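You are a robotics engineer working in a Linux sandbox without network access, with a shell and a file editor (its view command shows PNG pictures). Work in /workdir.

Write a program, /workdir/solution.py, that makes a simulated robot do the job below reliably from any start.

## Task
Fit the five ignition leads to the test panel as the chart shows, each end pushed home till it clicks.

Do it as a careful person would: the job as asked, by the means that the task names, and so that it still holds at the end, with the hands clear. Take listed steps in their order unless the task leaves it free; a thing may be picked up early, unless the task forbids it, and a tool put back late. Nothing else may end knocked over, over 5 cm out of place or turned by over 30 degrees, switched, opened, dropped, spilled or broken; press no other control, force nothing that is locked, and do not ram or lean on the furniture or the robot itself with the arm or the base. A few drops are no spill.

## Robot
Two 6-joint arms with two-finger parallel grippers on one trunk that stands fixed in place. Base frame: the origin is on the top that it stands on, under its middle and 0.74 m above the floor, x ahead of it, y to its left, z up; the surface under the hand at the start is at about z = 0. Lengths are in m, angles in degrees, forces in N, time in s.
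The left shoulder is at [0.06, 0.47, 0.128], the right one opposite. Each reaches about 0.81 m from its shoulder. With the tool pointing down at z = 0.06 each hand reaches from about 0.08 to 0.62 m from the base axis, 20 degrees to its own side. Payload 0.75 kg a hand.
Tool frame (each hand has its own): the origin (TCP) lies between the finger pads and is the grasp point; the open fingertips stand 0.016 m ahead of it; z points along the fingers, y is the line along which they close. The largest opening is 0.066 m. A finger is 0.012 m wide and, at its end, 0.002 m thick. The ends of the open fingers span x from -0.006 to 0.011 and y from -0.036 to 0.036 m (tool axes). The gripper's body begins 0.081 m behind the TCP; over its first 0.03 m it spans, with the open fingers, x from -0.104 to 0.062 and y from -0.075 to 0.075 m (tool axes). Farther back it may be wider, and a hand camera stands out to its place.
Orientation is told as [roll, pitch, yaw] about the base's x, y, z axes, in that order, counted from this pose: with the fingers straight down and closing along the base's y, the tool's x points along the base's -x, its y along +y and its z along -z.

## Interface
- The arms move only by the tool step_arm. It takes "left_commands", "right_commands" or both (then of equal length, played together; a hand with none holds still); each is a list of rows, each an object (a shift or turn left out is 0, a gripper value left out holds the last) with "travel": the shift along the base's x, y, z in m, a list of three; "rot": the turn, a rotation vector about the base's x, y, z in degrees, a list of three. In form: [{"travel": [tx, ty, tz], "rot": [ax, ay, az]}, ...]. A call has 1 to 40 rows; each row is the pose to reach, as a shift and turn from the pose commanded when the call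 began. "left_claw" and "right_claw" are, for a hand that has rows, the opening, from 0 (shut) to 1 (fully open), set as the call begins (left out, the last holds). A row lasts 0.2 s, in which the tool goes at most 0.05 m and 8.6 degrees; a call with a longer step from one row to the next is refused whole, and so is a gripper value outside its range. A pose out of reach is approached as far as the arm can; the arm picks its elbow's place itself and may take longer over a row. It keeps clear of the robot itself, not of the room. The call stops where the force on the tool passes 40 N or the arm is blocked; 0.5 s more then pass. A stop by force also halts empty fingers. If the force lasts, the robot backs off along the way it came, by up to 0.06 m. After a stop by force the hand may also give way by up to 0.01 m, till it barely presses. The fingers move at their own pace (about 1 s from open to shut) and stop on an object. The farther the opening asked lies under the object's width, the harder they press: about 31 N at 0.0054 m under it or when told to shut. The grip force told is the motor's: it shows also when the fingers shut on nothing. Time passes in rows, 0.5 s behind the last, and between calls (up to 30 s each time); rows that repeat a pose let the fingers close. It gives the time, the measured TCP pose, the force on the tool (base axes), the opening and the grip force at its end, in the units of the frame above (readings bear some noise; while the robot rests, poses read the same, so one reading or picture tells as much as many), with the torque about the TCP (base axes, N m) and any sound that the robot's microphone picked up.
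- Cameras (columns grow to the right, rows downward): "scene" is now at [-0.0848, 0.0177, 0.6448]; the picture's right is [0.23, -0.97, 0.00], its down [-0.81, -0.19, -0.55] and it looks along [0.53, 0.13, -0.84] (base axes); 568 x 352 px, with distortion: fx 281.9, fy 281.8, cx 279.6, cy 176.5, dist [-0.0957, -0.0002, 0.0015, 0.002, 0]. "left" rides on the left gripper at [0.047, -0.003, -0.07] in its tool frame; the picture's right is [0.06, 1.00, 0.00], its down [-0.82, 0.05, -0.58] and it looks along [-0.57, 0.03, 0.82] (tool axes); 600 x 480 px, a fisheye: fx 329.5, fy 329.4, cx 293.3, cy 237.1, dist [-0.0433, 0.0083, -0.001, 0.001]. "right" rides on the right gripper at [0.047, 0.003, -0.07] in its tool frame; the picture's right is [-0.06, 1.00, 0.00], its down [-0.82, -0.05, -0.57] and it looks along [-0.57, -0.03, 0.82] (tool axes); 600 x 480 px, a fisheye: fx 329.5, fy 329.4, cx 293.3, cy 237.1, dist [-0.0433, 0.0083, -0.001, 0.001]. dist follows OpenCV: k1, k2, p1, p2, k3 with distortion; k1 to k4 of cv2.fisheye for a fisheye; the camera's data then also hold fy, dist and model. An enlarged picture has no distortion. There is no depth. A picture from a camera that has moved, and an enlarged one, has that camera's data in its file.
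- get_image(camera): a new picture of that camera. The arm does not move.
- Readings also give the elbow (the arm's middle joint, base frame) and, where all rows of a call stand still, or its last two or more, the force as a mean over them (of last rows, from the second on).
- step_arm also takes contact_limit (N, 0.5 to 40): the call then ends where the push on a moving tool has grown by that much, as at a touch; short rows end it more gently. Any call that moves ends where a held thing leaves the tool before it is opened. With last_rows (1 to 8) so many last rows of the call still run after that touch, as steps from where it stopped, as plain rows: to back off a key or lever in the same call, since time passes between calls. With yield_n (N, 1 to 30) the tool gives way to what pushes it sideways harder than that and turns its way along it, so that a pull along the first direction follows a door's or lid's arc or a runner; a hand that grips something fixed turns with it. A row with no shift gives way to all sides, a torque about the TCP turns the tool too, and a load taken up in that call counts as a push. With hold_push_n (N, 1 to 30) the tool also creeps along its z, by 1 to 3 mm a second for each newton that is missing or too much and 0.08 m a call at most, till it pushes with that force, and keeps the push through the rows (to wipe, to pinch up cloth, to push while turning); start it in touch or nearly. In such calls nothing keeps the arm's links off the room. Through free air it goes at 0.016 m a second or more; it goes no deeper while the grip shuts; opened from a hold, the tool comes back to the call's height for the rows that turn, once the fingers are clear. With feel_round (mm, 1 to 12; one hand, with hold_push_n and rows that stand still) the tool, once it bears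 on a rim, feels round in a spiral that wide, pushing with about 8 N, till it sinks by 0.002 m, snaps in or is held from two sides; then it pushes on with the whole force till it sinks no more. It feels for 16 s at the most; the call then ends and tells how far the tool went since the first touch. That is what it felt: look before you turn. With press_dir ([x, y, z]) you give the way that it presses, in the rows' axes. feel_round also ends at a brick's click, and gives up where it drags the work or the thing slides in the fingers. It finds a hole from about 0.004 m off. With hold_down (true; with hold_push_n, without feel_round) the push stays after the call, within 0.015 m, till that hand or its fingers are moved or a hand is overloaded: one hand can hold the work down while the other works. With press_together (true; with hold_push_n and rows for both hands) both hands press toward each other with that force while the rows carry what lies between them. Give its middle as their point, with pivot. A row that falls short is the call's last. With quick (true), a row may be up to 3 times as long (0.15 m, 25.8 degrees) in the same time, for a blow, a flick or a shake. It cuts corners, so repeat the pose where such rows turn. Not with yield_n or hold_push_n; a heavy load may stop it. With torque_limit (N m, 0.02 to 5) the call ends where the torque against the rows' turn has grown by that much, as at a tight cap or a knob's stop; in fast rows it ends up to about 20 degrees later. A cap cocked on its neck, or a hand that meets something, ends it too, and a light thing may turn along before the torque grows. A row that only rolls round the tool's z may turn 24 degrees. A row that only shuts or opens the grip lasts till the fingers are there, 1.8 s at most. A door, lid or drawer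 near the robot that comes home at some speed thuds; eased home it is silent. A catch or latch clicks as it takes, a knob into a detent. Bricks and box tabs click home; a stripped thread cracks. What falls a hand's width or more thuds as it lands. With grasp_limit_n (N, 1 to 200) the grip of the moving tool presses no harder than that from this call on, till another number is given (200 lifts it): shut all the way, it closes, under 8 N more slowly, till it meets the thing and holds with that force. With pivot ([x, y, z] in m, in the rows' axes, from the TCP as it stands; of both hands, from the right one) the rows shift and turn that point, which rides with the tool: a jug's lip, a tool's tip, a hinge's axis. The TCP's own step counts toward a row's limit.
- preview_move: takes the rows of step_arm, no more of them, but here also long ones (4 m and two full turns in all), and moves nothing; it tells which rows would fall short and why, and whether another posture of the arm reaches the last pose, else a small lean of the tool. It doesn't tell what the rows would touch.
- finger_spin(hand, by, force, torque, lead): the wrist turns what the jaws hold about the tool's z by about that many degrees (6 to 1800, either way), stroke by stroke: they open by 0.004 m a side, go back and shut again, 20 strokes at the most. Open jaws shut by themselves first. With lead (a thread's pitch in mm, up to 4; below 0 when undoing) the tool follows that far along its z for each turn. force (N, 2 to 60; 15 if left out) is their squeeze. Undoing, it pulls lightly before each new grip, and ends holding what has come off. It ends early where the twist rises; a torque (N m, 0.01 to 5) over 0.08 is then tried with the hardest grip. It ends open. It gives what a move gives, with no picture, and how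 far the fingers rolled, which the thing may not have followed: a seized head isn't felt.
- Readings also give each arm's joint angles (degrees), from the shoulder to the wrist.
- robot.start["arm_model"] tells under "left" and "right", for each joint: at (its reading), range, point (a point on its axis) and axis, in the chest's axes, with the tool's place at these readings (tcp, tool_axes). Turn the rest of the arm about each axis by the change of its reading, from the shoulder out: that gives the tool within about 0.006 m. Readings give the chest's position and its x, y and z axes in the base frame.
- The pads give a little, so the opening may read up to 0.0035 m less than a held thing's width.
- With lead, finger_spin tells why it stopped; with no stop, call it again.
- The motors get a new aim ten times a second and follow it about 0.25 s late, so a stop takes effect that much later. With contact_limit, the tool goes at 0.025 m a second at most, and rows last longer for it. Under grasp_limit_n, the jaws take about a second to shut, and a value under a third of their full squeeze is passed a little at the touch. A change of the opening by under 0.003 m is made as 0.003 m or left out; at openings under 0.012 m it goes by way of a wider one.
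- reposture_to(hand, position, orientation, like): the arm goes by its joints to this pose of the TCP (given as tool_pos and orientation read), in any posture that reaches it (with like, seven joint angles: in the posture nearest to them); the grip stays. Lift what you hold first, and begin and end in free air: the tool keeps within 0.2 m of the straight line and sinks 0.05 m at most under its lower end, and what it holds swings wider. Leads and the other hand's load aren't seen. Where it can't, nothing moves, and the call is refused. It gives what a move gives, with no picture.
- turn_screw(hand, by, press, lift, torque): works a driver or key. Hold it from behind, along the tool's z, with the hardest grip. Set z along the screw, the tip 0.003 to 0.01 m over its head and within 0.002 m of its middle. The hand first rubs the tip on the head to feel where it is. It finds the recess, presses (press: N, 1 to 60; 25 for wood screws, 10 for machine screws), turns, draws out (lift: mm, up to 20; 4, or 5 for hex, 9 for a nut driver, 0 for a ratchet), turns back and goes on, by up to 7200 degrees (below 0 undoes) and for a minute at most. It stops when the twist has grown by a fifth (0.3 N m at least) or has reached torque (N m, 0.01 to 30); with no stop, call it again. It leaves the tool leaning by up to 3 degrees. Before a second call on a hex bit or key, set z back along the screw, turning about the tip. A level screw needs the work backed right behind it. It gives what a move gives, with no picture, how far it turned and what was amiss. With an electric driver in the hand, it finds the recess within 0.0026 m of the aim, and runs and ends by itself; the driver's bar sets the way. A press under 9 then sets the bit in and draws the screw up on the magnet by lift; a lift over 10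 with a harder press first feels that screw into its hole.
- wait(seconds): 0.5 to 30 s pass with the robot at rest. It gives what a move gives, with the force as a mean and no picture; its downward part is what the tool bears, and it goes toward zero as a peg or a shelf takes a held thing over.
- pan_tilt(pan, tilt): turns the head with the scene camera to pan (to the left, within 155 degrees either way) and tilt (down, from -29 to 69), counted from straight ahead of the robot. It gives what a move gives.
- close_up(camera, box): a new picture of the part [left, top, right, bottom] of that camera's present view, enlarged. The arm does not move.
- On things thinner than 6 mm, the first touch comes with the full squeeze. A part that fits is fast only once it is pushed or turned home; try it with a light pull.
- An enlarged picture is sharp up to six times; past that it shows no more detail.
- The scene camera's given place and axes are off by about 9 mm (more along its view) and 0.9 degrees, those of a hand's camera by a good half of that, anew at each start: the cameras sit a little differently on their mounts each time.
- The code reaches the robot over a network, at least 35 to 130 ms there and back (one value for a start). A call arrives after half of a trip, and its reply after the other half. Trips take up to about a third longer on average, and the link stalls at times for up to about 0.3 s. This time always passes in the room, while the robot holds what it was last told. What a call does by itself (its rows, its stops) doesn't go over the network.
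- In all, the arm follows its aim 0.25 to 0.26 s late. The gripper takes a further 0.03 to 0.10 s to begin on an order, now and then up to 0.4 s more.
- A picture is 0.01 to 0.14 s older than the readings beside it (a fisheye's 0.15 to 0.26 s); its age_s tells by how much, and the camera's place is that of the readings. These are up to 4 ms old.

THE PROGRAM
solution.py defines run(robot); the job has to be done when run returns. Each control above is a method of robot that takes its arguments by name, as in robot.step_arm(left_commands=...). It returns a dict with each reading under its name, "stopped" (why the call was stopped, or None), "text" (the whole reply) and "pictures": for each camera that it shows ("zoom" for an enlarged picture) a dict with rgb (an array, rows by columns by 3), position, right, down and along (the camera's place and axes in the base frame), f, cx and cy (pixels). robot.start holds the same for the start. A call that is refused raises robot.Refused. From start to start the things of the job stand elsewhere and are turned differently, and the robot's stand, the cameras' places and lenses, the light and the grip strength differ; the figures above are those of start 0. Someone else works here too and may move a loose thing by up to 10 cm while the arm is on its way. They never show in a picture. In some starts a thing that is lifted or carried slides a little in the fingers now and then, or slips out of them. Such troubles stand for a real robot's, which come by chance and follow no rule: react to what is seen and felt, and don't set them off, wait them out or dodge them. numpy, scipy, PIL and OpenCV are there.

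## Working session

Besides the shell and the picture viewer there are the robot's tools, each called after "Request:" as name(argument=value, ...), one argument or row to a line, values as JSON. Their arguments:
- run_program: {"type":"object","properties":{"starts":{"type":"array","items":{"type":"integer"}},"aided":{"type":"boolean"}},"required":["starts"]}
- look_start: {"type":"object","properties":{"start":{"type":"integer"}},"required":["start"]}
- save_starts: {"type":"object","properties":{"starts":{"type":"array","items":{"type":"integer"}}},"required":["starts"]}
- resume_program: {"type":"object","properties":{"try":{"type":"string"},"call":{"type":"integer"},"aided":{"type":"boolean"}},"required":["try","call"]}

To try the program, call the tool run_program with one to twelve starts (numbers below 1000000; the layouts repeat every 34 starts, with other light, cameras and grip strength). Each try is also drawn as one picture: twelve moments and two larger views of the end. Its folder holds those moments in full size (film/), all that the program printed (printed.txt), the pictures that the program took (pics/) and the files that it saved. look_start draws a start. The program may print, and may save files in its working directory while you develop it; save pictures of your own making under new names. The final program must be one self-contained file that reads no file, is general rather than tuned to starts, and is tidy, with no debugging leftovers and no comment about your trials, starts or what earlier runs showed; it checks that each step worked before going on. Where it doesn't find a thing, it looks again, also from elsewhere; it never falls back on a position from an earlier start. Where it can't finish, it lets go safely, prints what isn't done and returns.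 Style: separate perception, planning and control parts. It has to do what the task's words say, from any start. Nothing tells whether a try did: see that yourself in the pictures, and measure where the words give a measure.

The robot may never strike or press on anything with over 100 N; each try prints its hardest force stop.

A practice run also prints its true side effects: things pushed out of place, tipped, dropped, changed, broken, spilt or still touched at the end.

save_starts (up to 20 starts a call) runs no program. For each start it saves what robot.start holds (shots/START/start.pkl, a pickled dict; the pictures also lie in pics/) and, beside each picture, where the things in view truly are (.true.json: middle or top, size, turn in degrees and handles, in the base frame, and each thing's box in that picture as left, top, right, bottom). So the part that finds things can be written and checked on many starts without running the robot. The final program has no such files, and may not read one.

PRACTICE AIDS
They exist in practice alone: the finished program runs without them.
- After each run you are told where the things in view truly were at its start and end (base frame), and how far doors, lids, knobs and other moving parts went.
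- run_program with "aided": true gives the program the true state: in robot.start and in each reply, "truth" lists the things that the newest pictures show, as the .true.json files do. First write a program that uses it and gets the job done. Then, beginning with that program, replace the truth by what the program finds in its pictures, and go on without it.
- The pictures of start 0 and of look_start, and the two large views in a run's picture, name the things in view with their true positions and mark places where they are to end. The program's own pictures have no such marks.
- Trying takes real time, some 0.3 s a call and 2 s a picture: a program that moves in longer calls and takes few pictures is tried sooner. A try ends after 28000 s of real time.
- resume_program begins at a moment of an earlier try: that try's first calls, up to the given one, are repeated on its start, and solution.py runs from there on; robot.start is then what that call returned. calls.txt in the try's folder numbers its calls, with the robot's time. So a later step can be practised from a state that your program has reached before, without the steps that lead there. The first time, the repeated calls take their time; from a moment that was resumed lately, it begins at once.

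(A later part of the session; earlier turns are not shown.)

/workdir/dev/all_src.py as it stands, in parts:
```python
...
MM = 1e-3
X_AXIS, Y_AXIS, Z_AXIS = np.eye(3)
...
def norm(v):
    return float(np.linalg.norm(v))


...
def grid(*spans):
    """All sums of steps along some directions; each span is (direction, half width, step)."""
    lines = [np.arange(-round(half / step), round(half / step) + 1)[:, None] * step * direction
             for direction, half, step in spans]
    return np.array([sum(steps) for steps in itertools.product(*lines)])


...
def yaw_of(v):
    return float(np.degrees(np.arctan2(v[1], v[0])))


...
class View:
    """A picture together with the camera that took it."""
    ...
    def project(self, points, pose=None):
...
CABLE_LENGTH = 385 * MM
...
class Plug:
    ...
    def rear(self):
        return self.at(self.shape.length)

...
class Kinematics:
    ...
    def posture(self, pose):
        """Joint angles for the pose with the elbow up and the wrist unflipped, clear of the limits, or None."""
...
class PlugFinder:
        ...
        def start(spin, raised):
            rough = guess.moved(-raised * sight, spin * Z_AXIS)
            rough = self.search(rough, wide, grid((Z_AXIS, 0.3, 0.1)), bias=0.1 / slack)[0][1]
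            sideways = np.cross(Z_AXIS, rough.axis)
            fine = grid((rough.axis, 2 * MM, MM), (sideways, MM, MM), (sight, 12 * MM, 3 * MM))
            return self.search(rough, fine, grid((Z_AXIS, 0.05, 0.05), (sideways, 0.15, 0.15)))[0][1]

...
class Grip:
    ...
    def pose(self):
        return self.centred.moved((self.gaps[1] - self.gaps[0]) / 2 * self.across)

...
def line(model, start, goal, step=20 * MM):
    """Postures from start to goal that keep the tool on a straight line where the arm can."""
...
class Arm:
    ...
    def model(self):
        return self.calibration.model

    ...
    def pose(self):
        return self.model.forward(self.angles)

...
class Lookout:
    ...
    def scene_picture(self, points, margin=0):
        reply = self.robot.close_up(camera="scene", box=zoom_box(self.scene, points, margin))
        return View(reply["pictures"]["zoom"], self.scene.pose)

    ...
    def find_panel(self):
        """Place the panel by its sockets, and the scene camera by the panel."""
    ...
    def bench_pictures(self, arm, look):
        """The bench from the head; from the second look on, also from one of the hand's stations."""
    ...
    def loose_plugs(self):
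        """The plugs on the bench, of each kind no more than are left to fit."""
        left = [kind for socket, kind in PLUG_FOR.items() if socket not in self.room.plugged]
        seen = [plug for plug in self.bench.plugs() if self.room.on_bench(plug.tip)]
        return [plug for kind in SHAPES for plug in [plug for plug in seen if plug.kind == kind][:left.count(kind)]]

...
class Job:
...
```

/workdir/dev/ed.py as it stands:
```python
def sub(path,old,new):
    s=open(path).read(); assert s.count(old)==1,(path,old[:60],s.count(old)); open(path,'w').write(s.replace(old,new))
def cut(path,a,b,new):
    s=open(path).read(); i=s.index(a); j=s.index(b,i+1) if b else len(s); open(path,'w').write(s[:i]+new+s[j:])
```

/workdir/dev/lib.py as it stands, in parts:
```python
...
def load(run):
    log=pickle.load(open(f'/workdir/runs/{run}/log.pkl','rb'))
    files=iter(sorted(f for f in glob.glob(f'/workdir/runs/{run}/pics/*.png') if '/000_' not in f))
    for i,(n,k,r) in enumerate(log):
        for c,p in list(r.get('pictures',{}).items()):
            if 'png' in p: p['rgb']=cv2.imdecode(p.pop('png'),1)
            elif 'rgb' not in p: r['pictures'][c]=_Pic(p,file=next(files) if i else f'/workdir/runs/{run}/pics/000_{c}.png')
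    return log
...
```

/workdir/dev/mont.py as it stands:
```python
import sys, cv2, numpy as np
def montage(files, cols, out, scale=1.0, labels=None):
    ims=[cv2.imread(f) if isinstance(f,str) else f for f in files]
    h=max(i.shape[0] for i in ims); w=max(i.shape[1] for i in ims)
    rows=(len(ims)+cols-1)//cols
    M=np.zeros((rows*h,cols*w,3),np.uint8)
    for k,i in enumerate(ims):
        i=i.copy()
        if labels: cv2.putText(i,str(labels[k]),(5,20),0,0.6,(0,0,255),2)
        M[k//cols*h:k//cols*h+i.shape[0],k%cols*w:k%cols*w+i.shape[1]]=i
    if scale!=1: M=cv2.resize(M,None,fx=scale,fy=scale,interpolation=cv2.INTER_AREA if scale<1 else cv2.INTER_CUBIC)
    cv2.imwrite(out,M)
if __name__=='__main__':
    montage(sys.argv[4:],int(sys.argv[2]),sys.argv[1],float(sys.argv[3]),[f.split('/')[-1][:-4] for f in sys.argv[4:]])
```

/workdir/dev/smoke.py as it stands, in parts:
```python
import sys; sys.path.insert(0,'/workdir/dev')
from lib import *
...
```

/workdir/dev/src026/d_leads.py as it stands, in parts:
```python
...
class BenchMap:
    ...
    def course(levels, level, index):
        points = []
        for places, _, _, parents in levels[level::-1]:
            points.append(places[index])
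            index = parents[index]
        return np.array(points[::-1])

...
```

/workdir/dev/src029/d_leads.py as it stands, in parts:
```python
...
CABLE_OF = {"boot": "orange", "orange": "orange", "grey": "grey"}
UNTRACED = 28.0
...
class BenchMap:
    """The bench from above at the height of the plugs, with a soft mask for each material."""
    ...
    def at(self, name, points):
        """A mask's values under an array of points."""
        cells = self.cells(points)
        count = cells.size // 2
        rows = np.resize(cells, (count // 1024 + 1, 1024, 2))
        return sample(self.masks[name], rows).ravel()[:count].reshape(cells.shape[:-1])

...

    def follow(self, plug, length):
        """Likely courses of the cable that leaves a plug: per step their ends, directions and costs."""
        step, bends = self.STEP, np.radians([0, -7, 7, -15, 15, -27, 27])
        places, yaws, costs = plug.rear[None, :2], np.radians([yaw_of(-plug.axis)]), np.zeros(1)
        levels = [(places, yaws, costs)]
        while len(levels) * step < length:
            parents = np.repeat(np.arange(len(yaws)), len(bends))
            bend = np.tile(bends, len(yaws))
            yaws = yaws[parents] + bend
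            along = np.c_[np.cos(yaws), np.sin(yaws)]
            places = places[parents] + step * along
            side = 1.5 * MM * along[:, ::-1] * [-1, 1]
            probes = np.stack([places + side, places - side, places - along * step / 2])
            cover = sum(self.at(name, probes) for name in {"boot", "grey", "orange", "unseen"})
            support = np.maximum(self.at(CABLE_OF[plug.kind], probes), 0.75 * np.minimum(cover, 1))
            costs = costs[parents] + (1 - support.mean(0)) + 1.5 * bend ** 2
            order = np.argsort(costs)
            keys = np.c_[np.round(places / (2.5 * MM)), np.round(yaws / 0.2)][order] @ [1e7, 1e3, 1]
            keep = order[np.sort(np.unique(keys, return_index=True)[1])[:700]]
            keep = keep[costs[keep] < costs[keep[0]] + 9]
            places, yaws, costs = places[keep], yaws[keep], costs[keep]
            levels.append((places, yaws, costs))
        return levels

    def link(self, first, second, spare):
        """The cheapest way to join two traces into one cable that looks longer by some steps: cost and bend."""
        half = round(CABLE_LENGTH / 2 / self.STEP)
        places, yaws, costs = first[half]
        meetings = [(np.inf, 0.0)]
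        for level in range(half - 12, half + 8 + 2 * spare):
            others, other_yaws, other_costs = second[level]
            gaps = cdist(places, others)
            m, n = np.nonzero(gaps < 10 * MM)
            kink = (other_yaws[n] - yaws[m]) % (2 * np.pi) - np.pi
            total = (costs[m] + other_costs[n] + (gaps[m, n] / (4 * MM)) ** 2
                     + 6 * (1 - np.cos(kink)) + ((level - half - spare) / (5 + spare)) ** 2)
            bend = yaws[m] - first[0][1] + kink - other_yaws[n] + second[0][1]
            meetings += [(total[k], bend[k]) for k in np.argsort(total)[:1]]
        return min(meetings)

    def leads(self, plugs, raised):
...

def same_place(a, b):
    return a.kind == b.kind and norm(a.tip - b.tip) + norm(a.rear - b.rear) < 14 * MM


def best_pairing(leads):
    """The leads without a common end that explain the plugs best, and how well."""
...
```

View /workdir/view/m1.png

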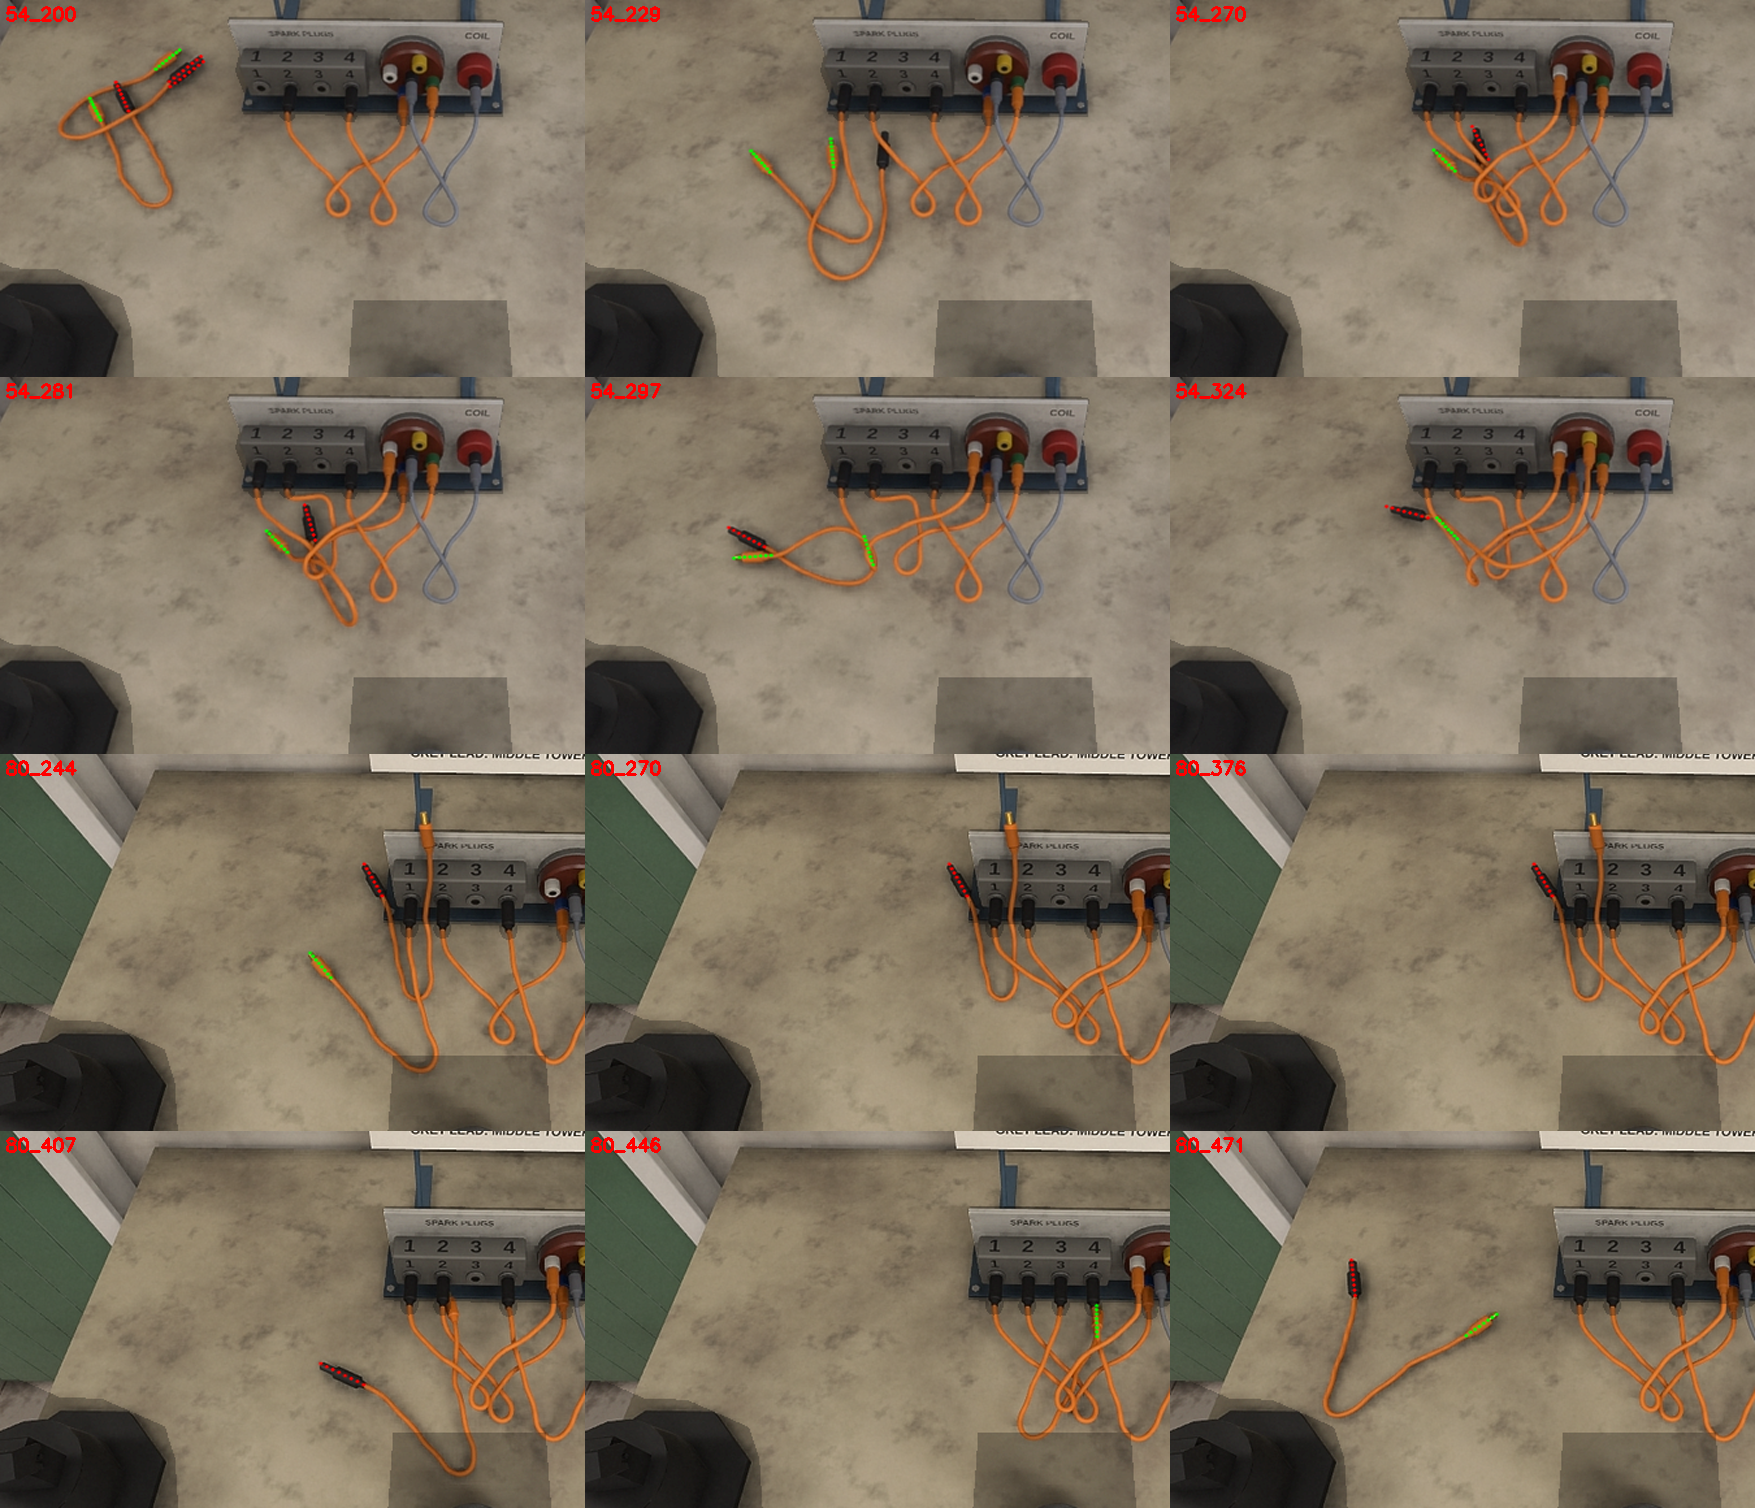

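```bash
cd /workdir && cat > /tmp/e2.py <<'E'
import sys; sys.path.insert(0,'/workdir/dev')
from ed import *
f='src/d_leads.py'
cut(f,'    def follow(self, plug','def same_place','''    def follow(self, plug, length):
        """Likely courses of the cable that leaves a plug: per step their points so far, directions and costs."""
        step, bends = self.STEP, np.radians([0, -7, 7, -15, 15, -27, 27])
        courses, yaws, costs = plug.rear[None, None, :2], np.radians([yaw_of(-plug.axis)]), np.zeros(1)
        levels = [(courses, yaws, costs)]
        while len(levels) * step < length:
            parents = np.repeat(np.arange(len(yaws)), len(bends))
            bend = np.tile(bends, len(yaws))
            yaws = yaws[parents] + bend
            along = np.c_[np.cos(yaws), np.sin(yaws)]
            places = courses[parents, -1] + step * along
            side = 1.5 * MM * along[:, ::-1] * [-1, 1]
            probes = np.stack([places + side, places - side, places - along * step / 2])
            cover = sum(self.at(name, probes) for name in {"boot", "grey", "orange", "unseen"})
            support = np.maximum(self.at(CABLE_OF[plug.kind], probes), 0.75 * np.minimum(cover, 1))
            costs = costs[parents] + (1 - support.mean(0)) + 1.5 * bend ** 2
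            order = np.argsort(costs)
            keys = np.c_[np.round(places / (2.5 * MM)), np.round(yaws / 0.2)][order] @ [1e7, 1e3, 1]
            keep = order[np.sort(np.unique(keys, return_index=True)[1])[:700]]
            keep = keep[costs[keep] < costs[keep[0]] + 9]
            courses, yaws, costs = np.hstack([courses[parents[keep]], places[keep, None]]), yaws[keep], costs[keep]
            levels.append((courses, yaws, costs))
        return levels

    def link(self, first, second, spare):
        """The cheapest way to join two traces into one cable that looks longer by some steps: cost and course."""
        half = round(CABLE_LENGTH / 2 / self.STEP)
        courses, yaws, costs = first[half]
        best = UNTRACED, np.zeros((0, 2))
        for level in range(half - 12, half + 8 + 2 * spare):
            others, other_yaws, other_costs = second[level]
            gaps = cdist(courses[:, -1], others[:, -1])
            m, n = np.nonzero(gaps < 10 * MM)
            total = (costs[m] + other_costs[n] + (gaps[m, n] / (4 * MM)) ** 2
                     + 6 * (1 + np.cos(other_yaws[n] - yaws[m])) + ((level - half - spare) / (5 + spare)) ** 2)
            if len(total) and total.min() < best[0]:
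                best = total.min(), np.r_[courses[m[total.argmin()]], others[n[total.argmin()], -2::-1]]
        return best

    def leads(self, plugs, raised):
        """Every pair of plugs that could be the ends of one lead. The raised ones are up in their sockets."""
        ends = plugs + raised
        traces = [self.follow(end, CABLE_LENGTH / 2 + 0.11) for end in ends]
        leads = []
        for (a, first), (b, second) in itertools.combinations(zip(ends, traces), 2):
            matching = {a.kind, b.kind} in ({"boot", "orange"}, {"grey"})
            if matching and a in plugs and norm(a.rear - b.rear) < CABLE_LENGTH + 0.06:
                leads.append(Lead((a, b), *self.link(first, second, 6 * (b in raised))))
        return leads


@dataclass(frozen=True, eq=False)
class Lead:
    """Two plugs, what speaks against a cable between them, and its course on the map as far as that is known."""
    ends: tuple
    cost: float
    course: np.ndarray


''')
E
python /tmp/e2.py && cat > dev/tiles.py <<'E'


def run(robot):
    import pickle
    job = Job(robot)
    for arm in job.arms.values():
        arm.follow(line(arm.model, arm.angles, arm.model.posture(arm.parking)), opening=36 * MM)
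    L = job.lookout
    room = L.find_panel()
    P = L.bench_pictures(job.arms["left"], 0)
    L.bench = BenchMap(P)
    plugs = L.loose_plugs()
    leads = best_pairing(L.bench.leads(plugs, []))[1]
    full = [np.r_[np.linspace(l.ends[0].tip, l.ends[0].rear, 12)[:, :2], l.course, np.linspace(l.ends[1].rear, l.ends[1].tip, 12)[:, :2]] for l in leads]
    spots = []
    for a, b in itertools.combinations(full, 2):
        d = cdist(a, b)
        for i in np.argsort(d.min(1)):
            if d[i].min() < 7 * MM and all(norm(a[i] - s) > 45 * MM for s in spots):
                spots.append(a[i])
    zooms = []
    for s in spots[:10]:
        v = L.scene_picture(np.r_[s, 7 * MM] + grid((X_AXIS, 0.07, 0.07), (Y_AXIS, 0.07, 0.07)))
        zooms.append((s, dict(v.picture), v.pose.p, v.pose.R))
    pickle.dump(dict(pics=[(dict(v.picture), v.pose.p, v.pose.R, cv2.imencode('.png', h)[1]) for v, h in P], zooms=zooms,
                     panel=(room.panel.p, room.panel.R), plugged={}, look=0), open("tiles.pkl", "wb"))
    print(len(plugs), [round(l.cost) for l in leads], len(spots))
E
dev/build.sh tiles
```

```text
2221 solution.py
```

```bash
cd /workdir/dev && cat > lay2.py <<'E'
from lib import *
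ims=[]
for s in range(34):
    T=json.load(open(glob.glob(f'/workdir/shots/{s}/pics/*scene.true.json')[0]))
    if s==0: print([ {k:t[k] for k in t if k!='box'} for t in (T if isinstance(T,list) else T['things'])][:3])
    st=pickle.load(open(f'/workdir/shots/{s}/start.pkl','rb'))
    v=View(st['pictures']['scene'])
    x,y=np.meshgrid(np.arange(0.64,0.02,-0.002),np.arange(0.62,-0.55,-0.002),indexing='ij')
    px=v.project(np.stack([x,y,0*x+0.005],-1)).astype(np.float32)
    ims.append(cv2.remap(v.rgb[:,:,::-1].copy(),px[...,0],px[...,1],cv2.INTER_CUBIC)[:, :300])
montage(ims,7,'/workdir/view/m1.png',0.9,[str(s) for s in range(34)])
E
python lay2.py
```

```text
[{'name': 'orange plug lead', 'centre': [0.218, 0.046, 0.003], 'corners': [[0.148, 0.005, 0.003], [0.159, -0.016, 0.003], [0.299, 0.082, 0.009], [0.279, 0.12, 0.008]], 'top_z': 0.009}, {'name': 'orange tower plug', 'centre': [0.3, 0.136, 0.008], 'size': [0.015, 0.015, 0.042], 'yaw': -52.0, 'tilt': 90, 'foot_top_z': [0.0, 0.015]}, {'name': 'spark plug boot', 'centre': [0.326, 0.103, 0.009], 'size': [0.017, 0.017, 0.058], 'yaw': -52.0, 'tilt': 90, 'foot_top_z': [0.0, 0.017]}]
```

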